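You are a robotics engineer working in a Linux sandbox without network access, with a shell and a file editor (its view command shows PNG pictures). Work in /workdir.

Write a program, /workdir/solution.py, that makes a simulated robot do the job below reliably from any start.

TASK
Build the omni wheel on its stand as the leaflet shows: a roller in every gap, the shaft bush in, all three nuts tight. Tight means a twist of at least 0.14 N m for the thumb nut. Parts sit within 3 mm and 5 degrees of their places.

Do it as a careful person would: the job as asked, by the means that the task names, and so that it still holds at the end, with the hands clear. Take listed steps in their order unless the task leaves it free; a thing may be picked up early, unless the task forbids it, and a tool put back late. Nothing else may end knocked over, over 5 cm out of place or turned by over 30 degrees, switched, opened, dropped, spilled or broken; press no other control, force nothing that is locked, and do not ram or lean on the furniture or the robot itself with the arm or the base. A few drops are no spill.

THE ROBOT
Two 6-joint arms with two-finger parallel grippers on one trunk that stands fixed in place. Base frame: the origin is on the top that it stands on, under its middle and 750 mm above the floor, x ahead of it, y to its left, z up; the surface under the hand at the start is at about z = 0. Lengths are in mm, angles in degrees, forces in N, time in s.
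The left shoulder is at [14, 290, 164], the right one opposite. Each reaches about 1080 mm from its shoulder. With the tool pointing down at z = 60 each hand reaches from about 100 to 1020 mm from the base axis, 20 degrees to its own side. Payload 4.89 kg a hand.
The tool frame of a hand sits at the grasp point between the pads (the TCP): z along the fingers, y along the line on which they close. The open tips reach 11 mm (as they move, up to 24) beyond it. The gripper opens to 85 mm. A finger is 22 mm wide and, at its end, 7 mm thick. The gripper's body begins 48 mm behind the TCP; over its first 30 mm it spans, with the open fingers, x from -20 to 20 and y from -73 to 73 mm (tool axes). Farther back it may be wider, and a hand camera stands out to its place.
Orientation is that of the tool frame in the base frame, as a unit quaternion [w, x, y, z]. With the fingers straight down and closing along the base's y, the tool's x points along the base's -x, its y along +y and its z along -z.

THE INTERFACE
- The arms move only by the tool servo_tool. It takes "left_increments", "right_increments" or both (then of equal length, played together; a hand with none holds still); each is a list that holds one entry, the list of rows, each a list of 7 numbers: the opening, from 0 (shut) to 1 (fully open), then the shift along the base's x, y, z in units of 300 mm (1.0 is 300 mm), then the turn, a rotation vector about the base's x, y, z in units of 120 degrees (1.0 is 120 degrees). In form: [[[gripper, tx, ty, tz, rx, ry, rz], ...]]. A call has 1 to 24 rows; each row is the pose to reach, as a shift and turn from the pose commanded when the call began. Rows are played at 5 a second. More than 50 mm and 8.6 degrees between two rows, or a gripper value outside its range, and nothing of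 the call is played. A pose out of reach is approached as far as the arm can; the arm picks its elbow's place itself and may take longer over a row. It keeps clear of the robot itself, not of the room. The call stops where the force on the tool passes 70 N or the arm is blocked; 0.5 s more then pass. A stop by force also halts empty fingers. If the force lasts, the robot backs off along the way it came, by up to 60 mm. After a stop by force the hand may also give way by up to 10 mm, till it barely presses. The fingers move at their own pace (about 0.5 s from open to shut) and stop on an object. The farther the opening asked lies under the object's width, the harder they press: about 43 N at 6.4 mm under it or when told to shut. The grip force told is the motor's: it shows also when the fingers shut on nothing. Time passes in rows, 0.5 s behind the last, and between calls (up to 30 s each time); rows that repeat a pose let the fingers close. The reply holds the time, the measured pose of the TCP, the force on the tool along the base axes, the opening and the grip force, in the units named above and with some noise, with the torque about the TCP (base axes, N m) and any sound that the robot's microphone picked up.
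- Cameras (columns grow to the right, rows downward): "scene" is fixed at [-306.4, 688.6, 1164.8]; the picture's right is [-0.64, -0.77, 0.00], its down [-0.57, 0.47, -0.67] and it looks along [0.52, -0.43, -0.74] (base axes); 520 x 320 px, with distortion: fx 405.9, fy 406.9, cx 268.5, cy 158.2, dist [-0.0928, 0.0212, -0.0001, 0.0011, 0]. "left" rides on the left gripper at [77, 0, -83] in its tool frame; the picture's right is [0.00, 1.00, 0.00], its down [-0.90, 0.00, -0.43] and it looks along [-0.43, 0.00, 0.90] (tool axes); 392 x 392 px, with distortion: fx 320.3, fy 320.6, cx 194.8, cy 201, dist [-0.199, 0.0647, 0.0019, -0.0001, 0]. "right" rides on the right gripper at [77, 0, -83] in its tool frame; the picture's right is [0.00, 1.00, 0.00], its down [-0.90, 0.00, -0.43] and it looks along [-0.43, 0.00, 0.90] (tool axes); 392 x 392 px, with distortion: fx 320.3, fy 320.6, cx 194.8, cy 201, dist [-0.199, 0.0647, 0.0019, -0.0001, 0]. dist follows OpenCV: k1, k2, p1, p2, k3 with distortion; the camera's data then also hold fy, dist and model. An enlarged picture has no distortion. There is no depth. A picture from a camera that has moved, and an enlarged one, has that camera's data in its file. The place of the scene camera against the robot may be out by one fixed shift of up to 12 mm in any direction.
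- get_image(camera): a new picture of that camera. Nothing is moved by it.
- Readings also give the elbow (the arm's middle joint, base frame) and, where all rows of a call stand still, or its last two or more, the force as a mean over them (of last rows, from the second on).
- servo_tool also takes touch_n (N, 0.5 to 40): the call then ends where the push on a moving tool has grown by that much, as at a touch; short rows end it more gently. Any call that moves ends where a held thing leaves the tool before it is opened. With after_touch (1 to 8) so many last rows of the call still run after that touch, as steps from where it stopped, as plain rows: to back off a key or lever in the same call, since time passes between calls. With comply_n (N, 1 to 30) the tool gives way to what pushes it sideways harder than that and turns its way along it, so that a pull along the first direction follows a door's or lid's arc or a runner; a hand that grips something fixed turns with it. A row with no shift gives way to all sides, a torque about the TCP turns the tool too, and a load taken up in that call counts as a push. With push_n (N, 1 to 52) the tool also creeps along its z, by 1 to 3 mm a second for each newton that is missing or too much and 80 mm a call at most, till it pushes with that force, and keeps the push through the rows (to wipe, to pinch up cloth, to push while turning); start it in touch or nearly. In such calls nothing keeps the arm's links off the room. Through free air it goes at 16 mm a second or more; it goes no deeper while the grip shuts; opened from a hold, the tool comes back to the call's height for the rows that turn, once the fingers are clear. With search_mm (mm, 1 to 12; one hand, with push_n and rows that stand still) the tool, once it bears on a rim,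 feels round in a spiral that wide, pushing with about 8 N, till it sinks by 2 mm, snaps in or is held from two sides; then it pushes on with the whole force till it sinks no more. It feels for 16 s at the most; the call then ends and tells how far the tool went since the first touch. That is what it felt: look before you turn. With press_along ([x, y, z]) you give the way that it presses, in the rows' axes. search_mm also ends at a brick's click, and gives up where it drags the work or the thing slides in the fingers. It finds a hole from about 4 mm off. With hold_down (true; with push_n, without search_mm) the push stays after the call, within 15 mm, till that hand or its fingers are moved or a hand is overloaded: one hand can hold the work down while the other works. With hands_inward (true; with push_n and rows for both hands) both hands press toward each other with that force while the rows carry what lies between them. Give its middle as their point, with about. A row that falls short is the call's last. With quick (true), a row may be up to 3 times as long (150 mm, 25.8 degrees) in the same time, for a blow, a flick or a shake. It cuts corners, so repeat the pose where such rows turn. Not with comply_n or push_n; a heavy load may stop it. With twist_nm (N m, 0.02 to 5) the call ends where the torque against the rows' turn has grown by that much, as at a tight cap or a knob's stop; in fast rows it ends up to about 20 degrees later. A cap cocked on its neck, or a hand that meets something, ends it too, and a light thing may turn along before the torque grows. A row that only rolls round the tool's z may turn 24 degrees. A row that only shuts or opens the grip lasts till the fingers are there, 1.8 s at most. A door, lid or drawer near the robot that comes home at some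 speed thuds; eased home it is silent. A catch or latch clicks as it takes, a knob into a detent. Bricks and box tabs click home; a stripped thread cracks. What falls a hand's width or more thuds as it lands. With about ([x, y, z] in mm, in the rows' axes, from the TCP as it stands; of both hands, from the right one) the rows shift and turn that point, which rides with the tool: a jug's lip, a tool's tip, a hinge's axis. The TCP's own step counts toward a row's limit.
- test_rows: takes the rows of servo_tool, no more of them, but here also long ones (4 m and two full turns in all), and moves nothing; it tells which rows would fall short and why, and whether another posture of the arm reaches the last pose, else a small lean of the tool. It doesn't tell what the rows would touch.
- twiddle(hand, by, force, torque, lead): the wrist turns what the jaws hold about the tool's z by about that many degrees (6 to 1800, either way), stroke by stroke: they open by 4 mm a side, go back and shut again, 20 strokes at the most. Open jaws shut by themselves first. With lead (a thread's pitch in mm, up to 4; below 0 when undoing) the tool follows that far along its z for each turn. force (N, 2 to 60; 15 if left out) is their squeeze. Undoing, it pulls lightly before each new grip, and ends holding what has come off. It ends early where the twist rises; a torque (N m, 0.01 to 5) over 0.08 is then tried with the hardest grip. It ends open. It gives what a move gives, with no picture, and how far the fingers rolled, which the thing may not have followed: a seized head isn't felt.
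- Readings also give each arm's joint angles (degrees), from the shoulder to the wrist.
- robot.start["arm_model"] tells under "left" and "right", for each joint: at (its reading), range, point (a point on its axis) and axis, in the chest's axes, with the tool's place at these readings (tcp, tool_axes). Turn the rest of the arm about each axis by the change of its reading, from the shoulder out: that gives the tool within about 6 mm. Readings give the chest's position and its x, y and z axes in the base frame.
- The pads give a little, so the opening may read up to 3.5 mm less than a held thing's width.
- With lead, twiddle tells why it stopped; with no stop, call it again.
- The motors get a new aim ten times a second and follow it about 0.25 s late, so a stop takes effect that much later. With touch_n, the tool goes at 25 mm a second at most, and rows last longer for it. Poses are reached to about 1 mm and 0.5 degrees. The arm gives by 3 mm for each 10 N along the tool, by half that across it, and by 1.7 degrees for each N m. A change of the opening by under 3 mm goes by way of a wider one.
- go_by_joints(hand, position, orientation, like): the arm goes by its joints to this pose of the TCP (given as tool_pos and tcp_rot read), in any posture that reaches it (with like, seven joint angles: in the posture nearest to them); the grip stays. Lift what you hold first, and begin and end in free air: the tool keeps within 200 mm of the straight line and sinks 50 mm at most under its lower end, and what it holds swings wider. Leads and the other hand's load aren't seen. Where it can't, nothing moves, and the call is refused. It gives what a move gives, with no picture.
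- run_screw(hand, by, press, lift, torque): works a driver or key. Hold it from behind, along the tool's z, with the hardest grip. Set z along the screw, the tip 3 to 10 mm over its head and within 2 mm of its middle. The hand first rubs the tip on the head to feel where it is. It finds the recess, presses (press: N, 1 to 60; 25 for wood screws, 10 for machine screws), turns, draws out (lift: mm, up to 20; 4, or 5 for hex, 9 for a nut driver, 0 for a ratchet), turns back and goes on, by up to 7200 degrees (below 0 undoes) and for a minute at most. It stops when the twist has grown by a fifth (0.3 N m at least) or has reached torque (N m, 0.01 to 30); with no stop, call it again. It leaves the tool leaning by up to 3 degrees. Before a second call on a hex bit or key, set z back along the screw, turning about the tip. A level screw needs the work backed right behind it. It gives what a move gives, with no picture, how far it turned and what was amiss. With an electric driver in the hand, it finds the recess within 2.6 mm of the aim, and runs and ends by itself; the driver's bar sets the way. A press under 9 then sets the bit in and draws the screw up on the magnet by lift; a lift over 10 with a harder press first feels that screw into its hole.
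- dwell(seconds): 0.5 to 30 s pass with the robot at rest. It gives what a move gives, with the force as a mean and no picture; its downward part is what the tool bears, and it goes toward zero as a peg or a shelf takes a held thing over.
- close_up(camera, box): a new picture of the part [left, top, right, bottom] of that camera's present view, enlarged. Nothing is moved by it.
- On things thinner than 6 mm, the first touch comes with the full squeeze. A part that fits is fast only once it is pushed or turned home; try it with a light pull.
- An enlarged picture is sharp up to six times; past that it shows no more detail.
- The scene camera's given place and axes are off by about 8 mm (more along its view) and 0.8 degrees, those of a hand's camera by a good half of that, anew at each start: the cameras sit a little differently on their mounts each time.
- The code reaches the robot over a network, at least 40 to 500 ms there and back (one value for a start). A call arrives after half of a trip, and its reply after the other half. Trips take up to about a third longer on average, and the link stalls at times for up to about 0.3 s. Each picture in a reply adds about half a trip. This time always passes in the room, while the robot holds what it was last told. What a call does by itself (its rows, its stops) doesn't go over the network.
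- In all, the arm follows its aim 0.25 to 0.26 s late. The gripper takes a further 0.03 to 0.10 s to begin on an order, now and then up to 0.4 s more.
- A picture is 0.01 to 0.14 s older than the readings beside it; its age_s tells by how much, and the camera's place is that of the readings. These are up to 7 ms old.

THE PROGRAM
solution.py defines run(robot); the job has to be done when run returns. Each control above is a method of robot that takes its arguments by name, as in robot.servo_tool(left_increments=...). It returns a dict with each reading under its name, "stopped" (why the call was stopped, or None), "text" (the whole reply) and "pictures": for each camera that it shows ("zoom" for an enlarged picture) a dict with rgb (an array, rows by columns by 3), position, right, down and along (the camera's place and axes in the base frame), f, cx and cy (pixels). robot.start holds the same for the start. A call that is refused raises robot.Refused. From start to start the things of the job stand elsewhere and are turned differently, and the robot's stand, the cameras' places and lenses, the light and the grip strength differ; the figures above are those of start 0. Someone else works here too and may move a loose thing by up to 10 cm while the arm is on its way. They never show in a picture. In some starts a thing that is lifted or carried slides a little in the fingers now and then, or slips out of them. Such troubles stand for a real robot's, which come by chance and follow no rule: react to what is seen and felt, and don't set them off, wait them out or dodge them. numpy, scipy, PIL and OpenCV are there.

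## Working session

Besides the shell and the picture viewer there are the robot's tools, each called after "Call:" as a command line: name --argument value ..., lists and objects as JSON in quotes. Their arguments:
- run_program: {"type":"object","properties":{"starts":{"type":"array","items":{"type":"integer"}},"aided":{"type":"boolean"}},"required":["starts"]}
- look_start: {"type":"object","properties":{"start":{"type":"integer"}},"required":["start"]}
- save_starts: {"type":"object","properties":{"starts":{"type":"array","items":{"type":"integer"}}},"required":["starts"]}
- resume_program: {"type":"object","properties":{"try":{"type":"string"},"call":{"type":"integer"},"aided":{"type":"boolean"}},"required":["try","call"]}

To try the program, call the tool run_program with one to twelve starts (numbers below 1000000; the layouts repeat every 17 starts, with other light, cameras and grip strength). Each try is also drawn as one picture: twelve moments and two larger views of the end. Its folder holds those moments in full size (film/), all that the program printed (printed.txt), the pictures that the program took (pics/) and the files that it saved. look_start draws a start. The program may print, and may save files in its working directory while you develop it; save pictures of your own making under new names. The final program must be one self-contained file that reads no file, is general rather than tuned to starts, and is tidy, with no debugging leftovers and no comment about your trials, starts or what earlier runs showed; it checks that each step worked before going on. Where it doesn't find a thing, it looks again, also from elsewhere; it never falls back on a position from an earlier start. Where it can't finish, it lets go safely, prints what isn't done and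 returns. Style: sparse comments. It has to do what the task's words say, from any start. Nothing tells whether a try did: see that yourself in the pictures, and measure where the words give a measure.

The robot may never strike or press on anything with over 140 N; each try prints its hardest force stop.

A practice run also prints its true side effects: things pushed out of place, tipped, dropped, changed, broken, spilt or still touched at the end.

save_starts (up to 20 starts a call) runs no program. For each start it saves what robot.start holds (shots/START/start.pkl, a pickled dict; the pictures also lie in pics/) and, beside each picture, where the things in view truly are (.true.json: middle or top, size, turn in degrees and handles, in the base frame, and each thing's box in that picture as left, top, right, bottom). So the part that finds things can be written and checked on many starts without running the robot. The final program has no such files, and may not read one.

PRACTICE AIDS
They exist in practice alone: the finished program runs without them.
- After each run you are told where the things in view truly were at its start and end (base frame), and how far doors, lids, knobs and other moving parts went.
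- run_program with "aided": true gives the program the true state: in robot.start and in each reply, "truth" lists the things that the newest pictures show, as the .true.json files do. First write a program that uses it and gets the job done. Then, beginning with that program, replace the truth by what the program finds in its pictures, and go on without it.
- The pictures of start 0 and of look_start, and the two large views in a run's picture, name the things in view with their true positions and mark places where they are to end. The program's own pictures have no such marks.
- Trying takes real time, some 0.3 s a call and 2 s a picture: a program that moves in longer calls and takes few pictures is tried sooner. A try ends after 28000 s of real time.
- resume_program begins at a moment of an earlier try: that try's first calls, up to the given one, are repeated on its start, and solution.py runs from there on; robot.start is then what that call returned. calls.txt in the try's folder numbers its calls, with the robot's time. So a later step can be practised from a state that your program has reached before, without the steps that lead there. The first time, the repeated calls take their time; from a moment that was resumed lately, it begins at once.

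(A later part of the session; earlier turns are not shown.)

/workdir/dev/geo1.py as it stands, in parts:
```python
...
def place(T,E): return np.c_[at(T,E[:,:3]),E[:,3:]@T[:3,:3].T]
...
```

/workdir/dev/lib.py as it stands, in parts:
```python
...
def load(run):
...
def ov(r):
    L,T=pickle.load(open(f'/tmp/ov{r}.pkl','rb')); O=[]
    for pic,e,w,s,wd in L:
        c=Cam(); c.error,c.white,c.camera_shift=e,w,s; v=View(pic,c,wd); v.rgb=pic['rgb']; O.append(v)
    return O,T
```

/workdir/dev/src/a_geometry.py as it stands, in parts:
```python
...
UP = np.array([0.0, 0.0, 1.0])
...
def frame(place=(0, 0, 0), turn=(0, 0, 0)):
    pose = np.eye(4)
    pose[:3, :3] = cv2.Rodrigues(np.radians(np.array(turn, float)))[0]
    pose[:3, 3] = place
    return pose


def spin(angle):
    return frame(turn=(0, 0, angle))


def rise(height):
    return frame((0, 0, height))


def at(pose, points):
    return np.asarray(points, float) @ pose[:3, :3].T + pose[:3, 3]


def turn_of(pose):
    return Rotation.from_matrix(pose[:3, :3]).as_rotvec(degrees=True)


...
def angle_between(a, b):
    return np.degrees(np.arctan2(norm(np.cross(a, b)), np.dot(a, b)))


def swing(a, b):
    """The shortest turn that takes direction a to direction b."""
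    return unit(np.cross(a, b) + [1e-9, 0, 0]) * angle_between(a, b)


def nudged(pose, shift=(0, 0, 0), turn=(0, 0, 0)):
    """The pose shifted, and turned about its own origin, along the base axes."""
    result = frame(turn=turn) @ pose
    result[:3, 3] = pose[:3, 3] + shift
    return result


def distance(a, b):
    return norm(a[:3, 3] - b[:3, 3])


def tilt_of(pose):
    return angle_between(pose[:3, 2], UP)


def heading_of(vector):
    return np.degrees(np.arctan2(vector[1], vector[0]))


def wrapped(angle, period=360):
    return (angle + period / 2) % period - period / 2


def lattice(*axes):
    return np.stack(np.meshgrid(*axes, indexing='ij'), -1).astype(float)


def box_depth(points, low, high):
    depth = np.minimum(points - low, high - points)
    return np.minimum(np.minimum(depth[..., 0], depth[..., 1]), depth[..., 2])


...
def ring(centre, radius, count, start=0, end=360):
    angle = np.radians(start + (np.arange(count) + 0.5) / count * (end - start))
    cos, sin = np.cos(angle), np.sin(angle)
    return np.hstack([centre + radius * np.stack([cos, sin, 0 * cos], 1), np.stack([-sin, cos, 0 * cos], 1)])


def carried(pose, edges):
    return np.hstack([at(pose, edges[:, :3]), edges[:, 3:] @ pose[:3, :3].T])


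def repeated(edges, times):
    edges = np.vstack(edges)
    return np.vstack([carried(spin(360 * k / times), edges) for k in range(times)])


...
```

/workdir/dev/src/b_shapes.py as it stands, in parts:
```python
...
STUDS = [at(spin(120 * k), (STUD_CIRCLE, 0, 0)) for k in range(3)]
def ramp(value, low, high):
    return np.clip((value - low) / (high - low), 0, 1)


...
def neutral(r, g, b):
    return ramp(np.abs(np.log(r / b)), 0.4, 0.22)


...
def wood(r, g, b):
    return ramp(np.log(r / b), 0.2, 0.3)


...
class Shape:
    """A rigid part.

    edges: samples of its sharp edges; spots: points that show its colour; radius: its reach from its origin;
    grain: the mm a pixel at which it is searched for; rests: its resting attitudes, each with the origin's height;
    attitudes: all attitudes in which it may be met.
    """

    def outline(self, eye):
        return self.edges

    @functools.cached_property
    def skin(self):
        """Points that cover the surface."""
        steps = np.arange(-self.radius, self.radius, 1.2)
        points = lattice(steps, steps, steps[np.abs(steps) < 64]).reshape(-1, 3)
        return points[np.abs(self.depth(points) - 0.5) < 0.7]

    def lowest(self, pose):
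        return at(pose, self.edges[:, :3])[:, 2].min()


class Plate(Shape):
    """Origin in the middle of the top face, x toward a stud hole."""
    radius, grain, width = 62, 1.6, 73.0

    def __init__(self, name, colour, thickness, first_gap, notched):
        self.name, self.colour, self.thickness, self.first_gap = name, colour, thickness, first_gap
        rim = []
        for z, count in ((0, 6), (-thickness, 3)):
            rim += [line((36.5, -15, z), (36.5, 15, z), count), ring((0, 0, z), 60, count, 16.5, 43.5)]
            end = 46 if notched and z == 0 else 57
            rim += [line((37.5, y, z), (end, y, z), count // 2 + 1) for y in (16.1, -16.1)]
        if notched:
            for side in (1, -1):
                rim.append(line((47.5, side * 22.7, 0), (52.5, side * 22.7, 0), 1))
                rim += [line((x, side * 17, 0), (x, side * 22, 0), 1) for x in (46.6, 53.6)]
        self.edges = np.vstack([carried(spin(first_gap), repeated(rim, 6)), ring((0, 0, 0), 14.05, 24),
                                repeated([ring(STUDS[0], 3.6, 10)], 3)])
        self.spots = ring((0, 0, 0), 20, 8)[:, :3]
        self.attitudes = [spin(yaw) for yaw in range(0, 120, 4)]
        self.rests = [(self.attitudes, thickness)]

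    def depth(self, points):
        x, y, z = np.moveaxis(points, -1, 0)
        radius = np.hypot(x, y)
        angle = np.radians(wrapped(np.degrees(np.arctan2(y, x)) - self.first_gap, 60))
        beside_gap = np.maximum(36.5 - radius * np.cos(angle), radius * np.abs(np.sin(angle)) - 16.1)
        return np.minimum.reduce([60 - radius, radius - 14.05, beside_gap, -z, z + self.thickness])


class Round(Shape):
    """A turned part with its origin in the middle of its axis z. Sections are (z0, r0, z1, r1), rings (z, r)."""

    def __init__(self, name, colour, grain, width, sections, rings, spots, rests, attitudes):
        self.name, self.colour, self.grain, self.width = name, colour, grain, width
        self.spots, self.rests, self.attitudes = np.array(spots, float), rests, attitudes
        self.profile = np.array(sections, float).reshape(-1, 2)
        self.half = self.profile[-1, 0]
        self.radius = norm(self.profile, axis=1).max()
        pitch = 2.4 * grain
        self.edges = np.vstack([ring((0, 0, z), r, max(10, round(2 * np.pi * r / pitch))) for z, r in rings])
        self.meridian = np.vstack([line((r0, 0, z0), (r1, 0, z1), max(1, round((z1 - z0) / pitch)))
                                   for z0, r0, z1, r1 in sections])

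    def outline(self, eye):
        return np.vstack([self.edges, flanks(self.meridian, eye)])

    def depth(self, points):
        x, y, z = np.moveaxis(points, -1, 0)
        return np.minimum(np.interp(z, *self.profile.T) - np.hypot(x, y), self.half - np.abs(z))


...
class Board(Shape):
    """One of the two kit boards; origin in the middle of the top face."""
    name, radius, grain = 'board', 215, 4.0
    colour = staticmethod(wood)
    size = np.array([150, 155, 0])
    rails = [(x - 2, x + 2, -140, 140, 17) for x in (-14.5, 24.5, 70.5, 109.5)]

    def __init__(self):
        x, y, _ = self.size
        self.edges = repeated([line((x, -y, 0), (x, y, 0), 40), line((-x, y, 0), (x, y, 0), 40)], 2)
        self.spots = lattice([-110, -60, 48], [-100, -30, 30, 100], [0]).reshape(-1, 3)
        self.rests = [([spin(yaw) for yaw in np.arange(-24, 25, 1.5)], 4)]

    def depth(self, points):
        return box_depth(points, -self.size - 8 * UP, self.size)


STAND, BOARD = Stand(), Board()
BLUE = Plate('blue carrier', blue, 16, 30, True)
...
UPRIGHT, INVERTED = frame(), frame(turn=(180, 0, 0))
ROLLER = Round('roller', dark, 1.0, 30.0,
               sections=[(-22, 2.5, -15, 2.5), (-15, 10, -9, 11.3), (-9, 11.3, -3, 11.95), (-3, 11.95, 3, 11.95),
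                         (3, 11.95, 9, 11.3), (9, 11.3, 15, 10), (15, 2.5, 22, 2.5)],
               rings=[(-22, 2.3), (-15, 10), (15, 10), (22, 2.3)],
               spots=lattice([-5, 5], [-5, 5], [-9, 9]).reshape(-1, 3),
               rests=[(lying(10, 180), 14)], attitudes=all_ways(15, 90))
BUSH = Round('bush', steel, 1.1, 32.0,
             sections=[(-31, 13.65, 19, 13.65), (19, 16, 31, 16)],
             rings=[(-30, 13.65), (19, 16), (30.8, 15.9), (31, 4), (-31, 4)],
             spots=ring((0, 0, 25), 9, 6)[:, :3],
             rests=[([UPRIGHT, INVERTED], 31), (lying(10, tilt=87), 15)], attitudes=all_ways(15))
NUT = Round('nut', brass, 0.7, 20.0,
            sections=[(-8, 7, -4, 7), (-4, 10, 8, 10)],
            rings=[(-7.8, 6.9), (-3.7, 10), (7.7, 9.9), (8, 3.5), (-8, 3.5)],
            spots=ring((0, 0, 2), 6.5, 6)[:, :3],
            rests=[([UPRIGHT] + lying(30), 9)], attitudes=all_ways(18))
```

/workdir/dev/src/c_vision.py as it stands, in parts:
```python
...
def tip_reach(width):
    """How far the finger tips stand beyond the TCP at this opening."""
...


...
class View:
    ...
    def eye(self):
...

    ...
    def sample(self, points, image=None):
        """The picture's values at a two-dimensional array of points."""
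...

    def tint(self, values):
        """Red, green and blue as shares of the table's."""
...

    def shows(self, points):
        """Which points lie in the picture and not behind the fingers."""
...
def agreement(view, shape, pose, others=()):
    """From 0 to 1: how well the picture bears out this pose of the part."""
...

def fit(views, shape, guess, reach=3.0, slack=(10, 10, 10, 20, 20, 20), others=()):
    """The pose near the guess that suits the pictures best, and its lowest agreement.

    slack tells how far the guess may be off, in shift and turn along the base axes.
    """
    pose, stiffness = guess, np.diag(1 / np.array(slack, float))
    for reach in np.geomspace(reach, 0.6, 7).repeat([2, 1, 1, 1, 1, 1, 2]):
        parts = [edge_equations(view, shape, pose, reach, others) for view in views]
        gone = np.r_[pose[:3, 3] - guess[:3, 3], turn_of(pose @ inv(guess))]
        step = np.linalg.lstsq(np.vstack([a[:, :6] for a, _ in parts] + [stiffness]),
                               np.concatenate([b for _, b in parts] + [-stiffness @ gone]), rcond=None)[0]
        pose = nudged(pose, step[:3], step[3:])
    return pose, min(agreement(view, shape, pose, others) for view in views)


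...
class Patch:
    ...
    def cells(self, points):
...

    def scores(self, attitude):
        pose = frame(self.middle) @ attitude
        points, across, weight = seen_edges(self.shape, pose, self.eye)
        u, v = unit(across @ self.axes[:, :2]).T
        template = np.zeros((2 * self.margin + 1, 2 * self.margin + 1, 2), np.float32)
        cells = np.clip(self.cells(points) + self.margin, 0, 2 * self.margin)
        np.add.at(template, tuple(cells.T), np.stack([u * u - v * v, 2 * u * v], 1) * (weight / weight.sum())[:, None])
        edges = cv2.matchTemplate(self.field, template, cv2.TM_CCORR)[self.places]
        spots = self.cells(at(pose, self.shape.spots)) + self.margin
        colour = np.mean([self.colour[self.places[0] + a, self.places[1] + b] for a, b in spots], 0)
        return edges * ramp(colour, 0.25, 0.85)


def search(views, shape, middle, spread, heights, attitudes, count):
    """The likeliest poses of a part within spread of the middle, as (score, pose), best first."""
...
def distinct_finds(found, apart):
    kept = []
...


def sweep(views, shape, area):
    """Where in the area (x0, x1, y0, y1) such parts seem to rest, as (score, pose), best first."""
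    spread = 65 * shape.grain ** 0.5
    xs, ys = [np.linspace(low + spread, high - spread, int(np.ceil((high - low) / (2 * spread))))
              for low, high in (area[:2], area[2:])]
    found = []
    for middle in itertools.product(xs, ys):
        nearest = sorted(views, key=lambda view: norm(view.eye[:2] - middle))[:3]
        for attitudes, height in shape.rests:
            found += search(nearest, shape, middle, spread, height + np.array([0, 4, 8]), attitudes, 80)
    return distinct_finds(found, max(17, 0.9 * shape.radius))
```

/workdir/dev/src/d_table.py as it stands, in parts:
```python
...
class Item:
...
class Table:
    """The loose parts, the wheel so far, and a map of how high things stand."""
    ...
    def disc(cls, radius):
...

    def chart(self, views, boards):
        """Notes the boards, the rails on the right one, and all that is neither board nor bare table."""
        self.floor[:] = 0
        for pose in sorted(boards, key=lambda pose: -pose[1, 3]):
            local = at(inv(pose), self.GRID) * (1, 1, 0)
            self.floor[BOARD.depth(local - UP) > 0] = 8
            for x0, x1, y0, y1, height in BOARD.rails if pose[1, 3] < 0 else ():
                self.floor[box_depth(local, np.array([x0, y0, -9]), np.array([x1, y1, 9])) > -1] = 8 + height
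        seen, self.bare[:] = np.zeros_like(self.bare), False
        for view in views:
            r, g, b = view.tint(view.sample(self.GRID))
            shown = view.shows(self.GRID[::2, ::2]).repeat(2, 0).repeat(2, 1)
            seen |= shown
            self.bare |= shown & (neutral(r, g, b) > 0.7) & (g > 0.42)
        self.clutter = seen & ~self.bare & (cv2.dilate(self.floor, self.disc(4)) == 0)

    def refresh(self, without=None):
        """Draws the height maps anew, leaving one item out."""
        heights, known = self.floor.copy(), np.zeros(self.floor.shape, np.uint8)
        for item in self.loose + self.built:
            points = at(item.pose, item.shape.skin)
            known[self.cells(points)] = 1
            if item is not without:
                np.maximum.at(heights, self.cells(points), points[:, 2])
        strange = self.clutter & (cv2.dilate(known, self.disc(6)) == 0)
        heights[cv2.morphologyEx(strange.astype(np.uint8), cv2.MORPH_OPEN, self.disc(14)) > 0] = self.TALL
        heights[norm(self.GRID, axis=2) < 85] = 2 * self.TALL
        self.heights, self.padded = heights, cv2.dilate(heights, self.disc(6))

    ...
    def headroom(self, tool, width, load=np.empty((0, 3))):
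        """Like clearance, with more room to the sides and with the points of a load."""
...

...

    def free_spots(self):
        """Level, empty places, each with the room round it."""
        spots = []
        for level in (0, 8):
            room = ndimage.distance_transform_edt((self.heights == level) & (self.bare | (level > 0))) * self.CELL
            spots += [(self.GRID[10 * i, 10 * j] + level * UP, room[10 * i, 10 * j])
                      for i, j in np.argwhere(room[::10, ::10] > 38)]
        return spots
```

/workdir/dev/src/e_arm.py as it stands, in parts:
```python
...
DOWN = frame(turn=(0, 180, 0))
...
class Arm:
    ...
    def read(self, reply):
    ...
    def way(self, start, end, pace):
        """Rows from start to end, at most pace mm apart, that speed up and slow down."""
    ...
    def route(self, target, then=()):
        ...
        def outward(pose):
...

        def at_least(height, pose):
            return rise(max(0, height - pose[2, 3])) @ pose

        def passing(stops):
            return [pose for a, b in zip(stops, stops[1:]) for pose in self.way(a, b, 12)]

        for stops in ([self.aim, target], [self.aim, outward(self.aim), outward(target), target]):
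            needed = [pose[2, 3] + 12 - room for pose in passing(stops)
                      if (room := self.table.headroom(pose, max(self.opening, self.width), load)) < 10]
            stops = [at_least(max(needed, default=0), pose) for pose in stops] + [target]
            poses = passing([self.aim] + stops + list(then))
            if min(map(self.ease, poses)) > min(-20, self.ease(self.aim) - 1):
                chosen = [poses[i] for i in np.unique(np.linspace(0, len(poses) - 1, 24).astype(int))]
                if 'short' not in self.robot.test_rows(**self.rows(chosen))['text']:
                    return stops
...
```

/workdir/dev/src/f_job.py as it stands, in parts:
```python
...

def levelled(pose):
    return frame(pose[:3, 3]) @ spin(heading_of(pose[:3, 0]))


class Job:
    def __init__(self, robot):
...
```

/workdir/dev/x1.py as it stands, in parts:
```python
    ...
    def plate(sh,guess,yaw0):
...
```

```bash
cd /workdir/dev; python3 - <<'E'
def sub(p,a,b):
    s=open(p).read(); assert a in s,(p,a); open(p,'w').write(s.replace(a,b))
A,B,C,D,Ea='src/a_geometry.py','src/b_shapes.py','src/c_vision.py','src/d_table.py','src/e_arm.py'
sub(A,'''def wrapped(''','''def levelled(pose):
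    return frame(pose[:3, 3]) @ spin(heading_of(pose[:3, 0]))


def wrapped(''')
# shapes
sub(B,'''    def outline(self, eye):
        return self.edges

''','''    marks = None

    def outline(self, eye):
        return self.edges

''')
sub(B,'''    """

    marks''','''    """
    marks''')
sub(B,'''    attitudes: all attitudes in which it may be met.
''','''    attitudes: all attitudes in which it may be met; alike: the turns that leave it the same;
    marks: small features that tell near-symmetric poses apart.
''')
sub(B,'''class Plate(Shape):''','''class StudHoles(Shape):
    def __init__(self, plate):
        self.colour, self.spots, self.depth = plate.colour, plate.spots, plate.depth
        self.edges = repeated([ring(STUDS[0], 3.6, 10)], 3)


class Plate(Shape):''')
sub(B,'''        self.edges = np.vstack([carried(spin(first_gap), repeated(rim, 6)), ring((0, 0, 0), 14.05, 24),
                                repeated([ring(STUDS[0], 3.6, 10)], 3)])
        self.spots = ring((0, 0, 0), 20, 8)[:, :3]
''','''        self.spots = ring((0, 0, 0), 20, 8)[:, :3]
        self.marks = StudHoles(self)
        self.edges = np.vstack([carried(spin(first_gap), repeated(rim, 6)), ring((0, 0, 0), 14.05, 24),
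                                self.marks.edges])
''')
sub(B,'''    radius, grain, width = 62, 1.6, 73.0
''','''    radius, grain, width = 62, 1.6, 73.0
    alike = [spin(yaw) for yaw in (0, 120, 240)]
''')
sub(B,'''rings (z, r)."""
''','''rings (z, r)."""
    alike = [spin(yaw) for yaw in range(0, 360, 15)]
''')
sub(B,'''    name, radius, grain = 'board', 215, 4.0
''','')
sub(B,'''        self.rests = [([spin(yaw) for yaw in np.arange(-24, 25, 1.5)], 4)]
''','')
sub(B,"ROLLER = Round('roller', dark, 1.0, 30.0,","ROLLER = Round('roller', dark, 1.0, 24.0,")
sub(B,"BUSH = Round(","ROLLER.alike = Round.alike + [INVERTED @ turn for turn in Round.alike]\nBUSH = Round(")
# vision
sub(C,'''slack=(10, 10, 10, 20, 20, 20), others=()):''','''slack=(10, 10, 10, 20, 20, 20), axes=UPRIGHT, others=()):''')
sub(C,'''in shift and turn along the base axes.''','''in shift and turn along the axes.''')
sub(C,'''np.diag(1 / np.array(slack, float))
''','''np.diag(1 / np.array(slack, float)) @ np.kron(np.eye(2), axes[:3, :3].T)
''')
sub(C,'''        edges = cv2.matchTemplate(self.field, template, cv2.TM_CCORR)[self.places]
        spots = self.cells(at(pose, self.shape.spots)) + self.margin
        colour = np.mean([self.colour[self.places[0] + a, self.places[1] + b] for a, b in spots], 0)
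        return edges * ramp(colour, 0.25, 0.85)''','''        edges = cv2.matchTemplate(self.field, template, cv2.TM_CCORR)
        spots = self.cells(at(pose, self.shape.spots)) + self.margin
        colour = np.mean([self.colour[a:a + len(edges), b:b + len(edges)] for a, b in spots], 0)
        return (edges * ramp(colour, 0.25, 0.85))[self.places]''')
s=open(C).read(); i=s.index('def sweep(')
open(C,'w').write(s[:i]+'''def sweep(views, shape, area):
    """Where in the area (x0, x1, y0, y1) such parts seem to rest, as (score, pose)."""
    spread = 65 * shape.grain ** 0.5
    xs, ys = [np.linspace(low + spread, high - spread, int(np.ceil((high - low) / (2 * spread))))
              for low, high in (area[:2], area[2:])]
    found = []
    for attitudes, height in shape.rests:
        finds = [find for middle in itertools.product(xs, ys) for find in
                 search(nearest_views(views, middle), shape, middle, spread, height + np.array([0, 4, 8]), attitudes, 80)]
        found += distinct_finds(finds, max(17, 0.9 * shape.radius))
    return found


def nearest_views(views, place):
    return sorted(views, key=lambda view: norm(view.eye[:2] - place[:2]))[:3]


def recognise(views, shape, finds, others=()):
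    """Refines the best of the finds that differ from each other; returns the best pose and its agreement."""
    guesses = []
    for _, pose in finds:
        if len(guesses) < 8 and all(distance(pose, other) > 6 or norm(turn_of(pose @ inv(other))) > 22
                                    for other in guesses):
            guesses.append(pose)
    results = [(None, 0)]
    for guess in guesses:
        pose, score = fit(views, shape, guess, others=others)
        if shape.marks:
            score = min(score, 0.1 + max(agreement(view, shape.marks, pose, others) for view in views))
        results.append((pose, score))
    return max(results, key=lambda result: result[1])


''')
# table
s=open(D).read(); i=s.index('    def chart('); j=s.index('    def refresh(')
open(D,'w').write(s[:i]+'''    def chart(self, views):
        """Notes the boards, the rails on the right one, and all that is neither board nor bare table."""
        seen, wooden, self.bare[:] = 0, 0, False
        for view in views:
            r, g, b = view.tint(view.sample(self.GRID + 4 * UP))
            shown = view.shows(self.GRID[::2, ::2] + 4 * UP).repeat(2, 0).repeat(2, 1)
            seen, wooden = seen + shown, wooden + shown * (wood(r, g, b) - 0.5)
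            self.bare |= shown & (neutral(r, g, b) > 0.7) & (g > 0.42)
        self.floor[:] = 0
        for side in (1, -1):
            board = self.find_board(wooden / np.maximum(seen, 1), side)
            board, _ = fit(nearest_views(views, board[:, 3]), BOARD, board, 5, (9, 9, 0.01, 0.01, 0.01, 5))
            local = at(inv(board), self.GRID) * (1, 1, 0)
            self.floor[BOARD.depth(local - UP) > 0] = 8
            for x0, x1, y0, y1, height in BOARD.rails if side < 0 else ():
                self.floor[box_depth(local, np.array([x0, y0, -9]), np.array([x1, y1, 9])) > -1] = 8 + height
        self.clutter = (seen > 0) & ~self.bare & (cv2.dilate(self.floor, self.disc(4)) == 0)
        self.refresh()

    def find_board(self, wooden, side):
        steps = np.arange(-220, 221, self.CELL)
        found = []
        for yaw in range(-30, 31, 2):
            inside = (BOARD.size - np.abs(at(spin(-yaw), lattice(steps, steps, [0])[:, :, 0])))[..., :2].min(2)
            scores = cv2.filter2D(wooden, -1, np.sign(inside) * (np.abs(inside) < 14)) * (side * self.GRID[..., 1] > 0)
            found.append((scores.max(), frame(self.GRID.reshape(-1, 3)[scores.argmax()] + 8 * UP) @ spin(yaw)))
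        return max(found, key=lambda find: find[0])[1]

'''+s[j:])
sub(D,'''        for item in self.loose + self.built:
            points''','''        for item in [item for item in self.loose + self.built if item.pose is not None]:
            points''')
sub(D,'''        strange = self''','''        self.known = heights.copy()
        strange = self''')
sub(D,"heights, known = self.floor.copy()","heights, covered = self.floor.copy()")
sub(D,"known[self.cells(points)] = 1","covered[self.cells(points)] = 1")
sub(D,"cv2.dilate(known,","cv2.dilate(covered,")
sub(D,'''    def free_spots(''','''    def overlap(self, shape, pose):
        """How much of a part in this pose would lie inside other things."""
        points = at(pose, shape.skin[::17])
        inside = np.zeros(len(points), bool)
        for other, other_pose in self.around(pose[:3, 3], shape.radius):
            inside |= other.depth(at(inv(other_pose), points)) > -1
        return inside.mean() + 0.2 * (self.heights[self.cells(points)] >= self.TALL).mean()

    def around(self, place, reach):
        """The shapes and poses of the mapped items within reach of a place."""
        return [(item.shape, item.pose) for item in self.mapped
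                if norm(item.pose[:3, 3] - place) < reach + item.shape.radius]

    def free_spots(''')
s=open(D).read(); i=s.index('    def refresh('); j=s.index('        strange = self')
open(D,'w').write(s[:i]+'''    def refresh(self, without=None):
        """Draws the height maps anew, leaving one item out."""
        heights, covered = self.floor.copy(), np.zeros(self.floor.shape, np.uint8)
        placed = [item for item in self.loose + self.built if item.pose is not None]
        self.mapped = [item for item in placed if item is not without]
        for item in placed:
            points = at(item.pose, item.shape.skin)
            covered[self.cells(points)] = 1
            if item is not without:
                np.maximum.at(heights, self.cells(points), points[:, 2])
'''+s[j:])
sub(B,"-140, 140, 17)","-148, 148, 16)")
# arm
sub(Ea,'''        def at_least(height, pose):
            return rise(max(0, height - pose[2, 3])) @ pose

        def passing(stops):
            return [pose for a, b in zip(stops, stops[1:]) for pose in self.way(a, b, 12)]

        for stops in ([self.aim, target], [self.aim, outward(self.aim), outward(target), target]):
            needed = [pose[2, 3] + 12 - room for pose in passing(stops)
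                      if (room := self.table.headroom(pose, max(self.opening, self.width), load)) < 10]
            stops = [at_least(max(needed, default=0), pose) for pose in stops] + [target]
''','''        def passing(stops):
            return [pose for a, b in zip(stops, stops[1:]) for pose in self.way(a, b, 12)]

        def raised(leg):
            needed = [pose[2, 3] + 12 - room for pose in passing(leg)
                      if (room := self.table.headroom(pose, self.width, load)) < 10]
            return [rise(max(0, max(needed, default=0) - pose[2, 3])) @ pose for pose in leg]

        for stops in ([self.aim, target], [self.aim, outward(self.aim), outward(target), target]):
            stops = [pose for leg in zip(stops, stops[1:]) for pose in raised(leg)] + [target]
''')
E
cat > src/e_grasps.py <<'E'
# ---------------------------------------------------------------- ways to hold the parts

def lean_of(tool):
    return 180 - tilt_of(tool)


def unrolled(shape, pose):
    """The pose of a turned part, rolled about its axis so that its y lies level."""
    if isinstance(shape, Plate):
        return pose
    return frame(pose[:3, 3]) @ spin(heading_of(pose[:3, 2])) @ frame(turn=(0, tilt_of(pose), 0))


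class Grasp:
    """A hold on a part. tips is the pose of the closed finger tips in the part's frame."""

    def __init__(self, tips, width, cost, mounts):
        self.tool = tips @ rise(-tip_reach(width))
        self.width, self.cost, self.mounts = width, cost, mounts


def plate_grasps(plate):
    """On the floors of two opposite gaps, the leaning finger in the middle of the gap."""
    for gap, lean, less in itertools.product(range(6), (0, 12, -12, 22, -22, 30, -30, 36, -36), (0, 2)):
        dip = 11 * np.sin(np.radians(abs(lean)))
        depth = min(2 + 0.35 * plate.thickness, plate.thickness - 2 - dip) - less
        aside = (depth + dip) * np.tan(np.radians(lean)) / 2
        tips = spin(plate.first_gap + 60 * gap + 90) @ frame((-aside, 0, -depth), (0, lean, 0)) @ DOWN
        yield Grasp(tips, plate.width, 10 * less, True)


def side_grasps(shape, heights, steepest):
    """Across a turned part at these heights along its axis; it can be mounted if held no more than steepest off it."""
    for roll, pitch, beyond in itertools.product(range(0, 360, 15), range(-165, 181, 15), (0, 6)):
        sine = abs(np.sin(np.radians(pitch)))
        for rank, height in enumerate(heights if sine > 0.6 or not beyond else ()):
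            tips = rise(height) @ spin(roll) @ frame((-np.sign(pitch) * beyond, 0, 0), (0, pitch, 0)) @ DOWN
            yield Grasp(tips, shape.width, 8 * rank + (6 - beyond) * sine, abs(pitch) <= steepest)


def end_grasps():
    """On the end faces of a roller's body, above its pins."""
    along_axis = frame(turn=(0, 90, 0)) @ spin(90)
    for turn, short in itertools.product(ROLLER.alike, (4, 5.5)):
        yield Grasp(turn @ along_axis @ frame(turn=(0, 0, 0)) @ rise(-short), 30.0, 10 * (short - 4), True)


@functools.cache
def grasps(shape):
    if shape is ROLLER:
        return [*end_grasps(), *side_grasps(shape, (0,), -1)]
    if shape is BUSH:
        return list(side_grasps(shape, (22, 12, -15), 30))
    if shape is NUT:
        return list(side_grasps(shape, (-1, 1.5, 3.5), 0))
    return list(plate_grasps(shape))


def aligned(tool, load, goal):
    """The tool pose near this one at which the load lies at the goal."""
    held = tool @ load.pose
    if isinstance(load.shape, Plate):
        turn = min((turn_of(goal @ same @ inv(held)) for same in Plate.alike), key=norm)
    else:
        turn = swing(held[:3, 2], goal[:3, 2] * np.sign(goal[:3, 2] @ held[:3, 2]))
    tool = nudged(tool, turn=turn)
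    return nudged(tool, (goal - tool @ load.pose)[:3, 3])


def misfit(shape, pose, goal):
    """How far a part is from the goal, in mm and in degrees."""
    if isinstance(shape, Plate):
        return distance(pose, goal), min(norm(turn_of(goal @ same @ inv(pose))) for same in shape.alike)
    return distance(pose, goal), min(angle_between(pose[:3, 2], (goal @ same)[:3, 2]) for same in shape.alike)


E
sed -i 's/ @ frame(turn=(0, 0, 0))//' src/e_grasps.py
cat > t6.py <<'E'
from lib import *
g=next(end_grasps()); print(g.tool)
P=unrolled(ROLLER,frame((300,0,22),(90,0,0))); print(P@g.tool)
for s in (ROLLER,BUSH,NUT,BLUE): print(len(grasps(s)))
ims=[]
for r in (1,5,14,15):
    O,T=ov(r); t=Table(); t.built.append(Item(STAND,levelled(T))); t0=time.time(); t.chart(O); print(time.time()-t0)
    ims.append(cv2.applyColorMap((np.sqrt(t.heights/540)*255).astype('u1'),cv2.COLORMAP_JET)[60:400,40:700,::-1])
Image.fromarray(np.vstack([np.hstack(ims[:2]),np.hstack(ims[2:])])).save('/tmp/p.png')
t0=time.time(); t.refresh(); print(time.time()-t0,len(STAND.skin),len(BLUE.skin),len(ROLLER.skin),len(NUT.skin))
E
python3 t6.py
```

```text
[[  0.    -0.     1.   -27.15]
 [  1.     0.     0.     0.  ]
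 [ -0.     1.     0.    -0.  ]
 [  0.     0.     0.     1.  ]]
[[  1.     0.     0.   300.  ]
 [  0.    -1.    -0.     0.  ]
 [ -0.     0.    -1.    49.15]
 [  0.     0.     0.     1.  ]]
1008
2736
2736
108
1.8688697814941406
1.4111065864562988
1.3968868255615234
1.3955838680267334
0.013769388198852539 50725 16754 1818 1084
```

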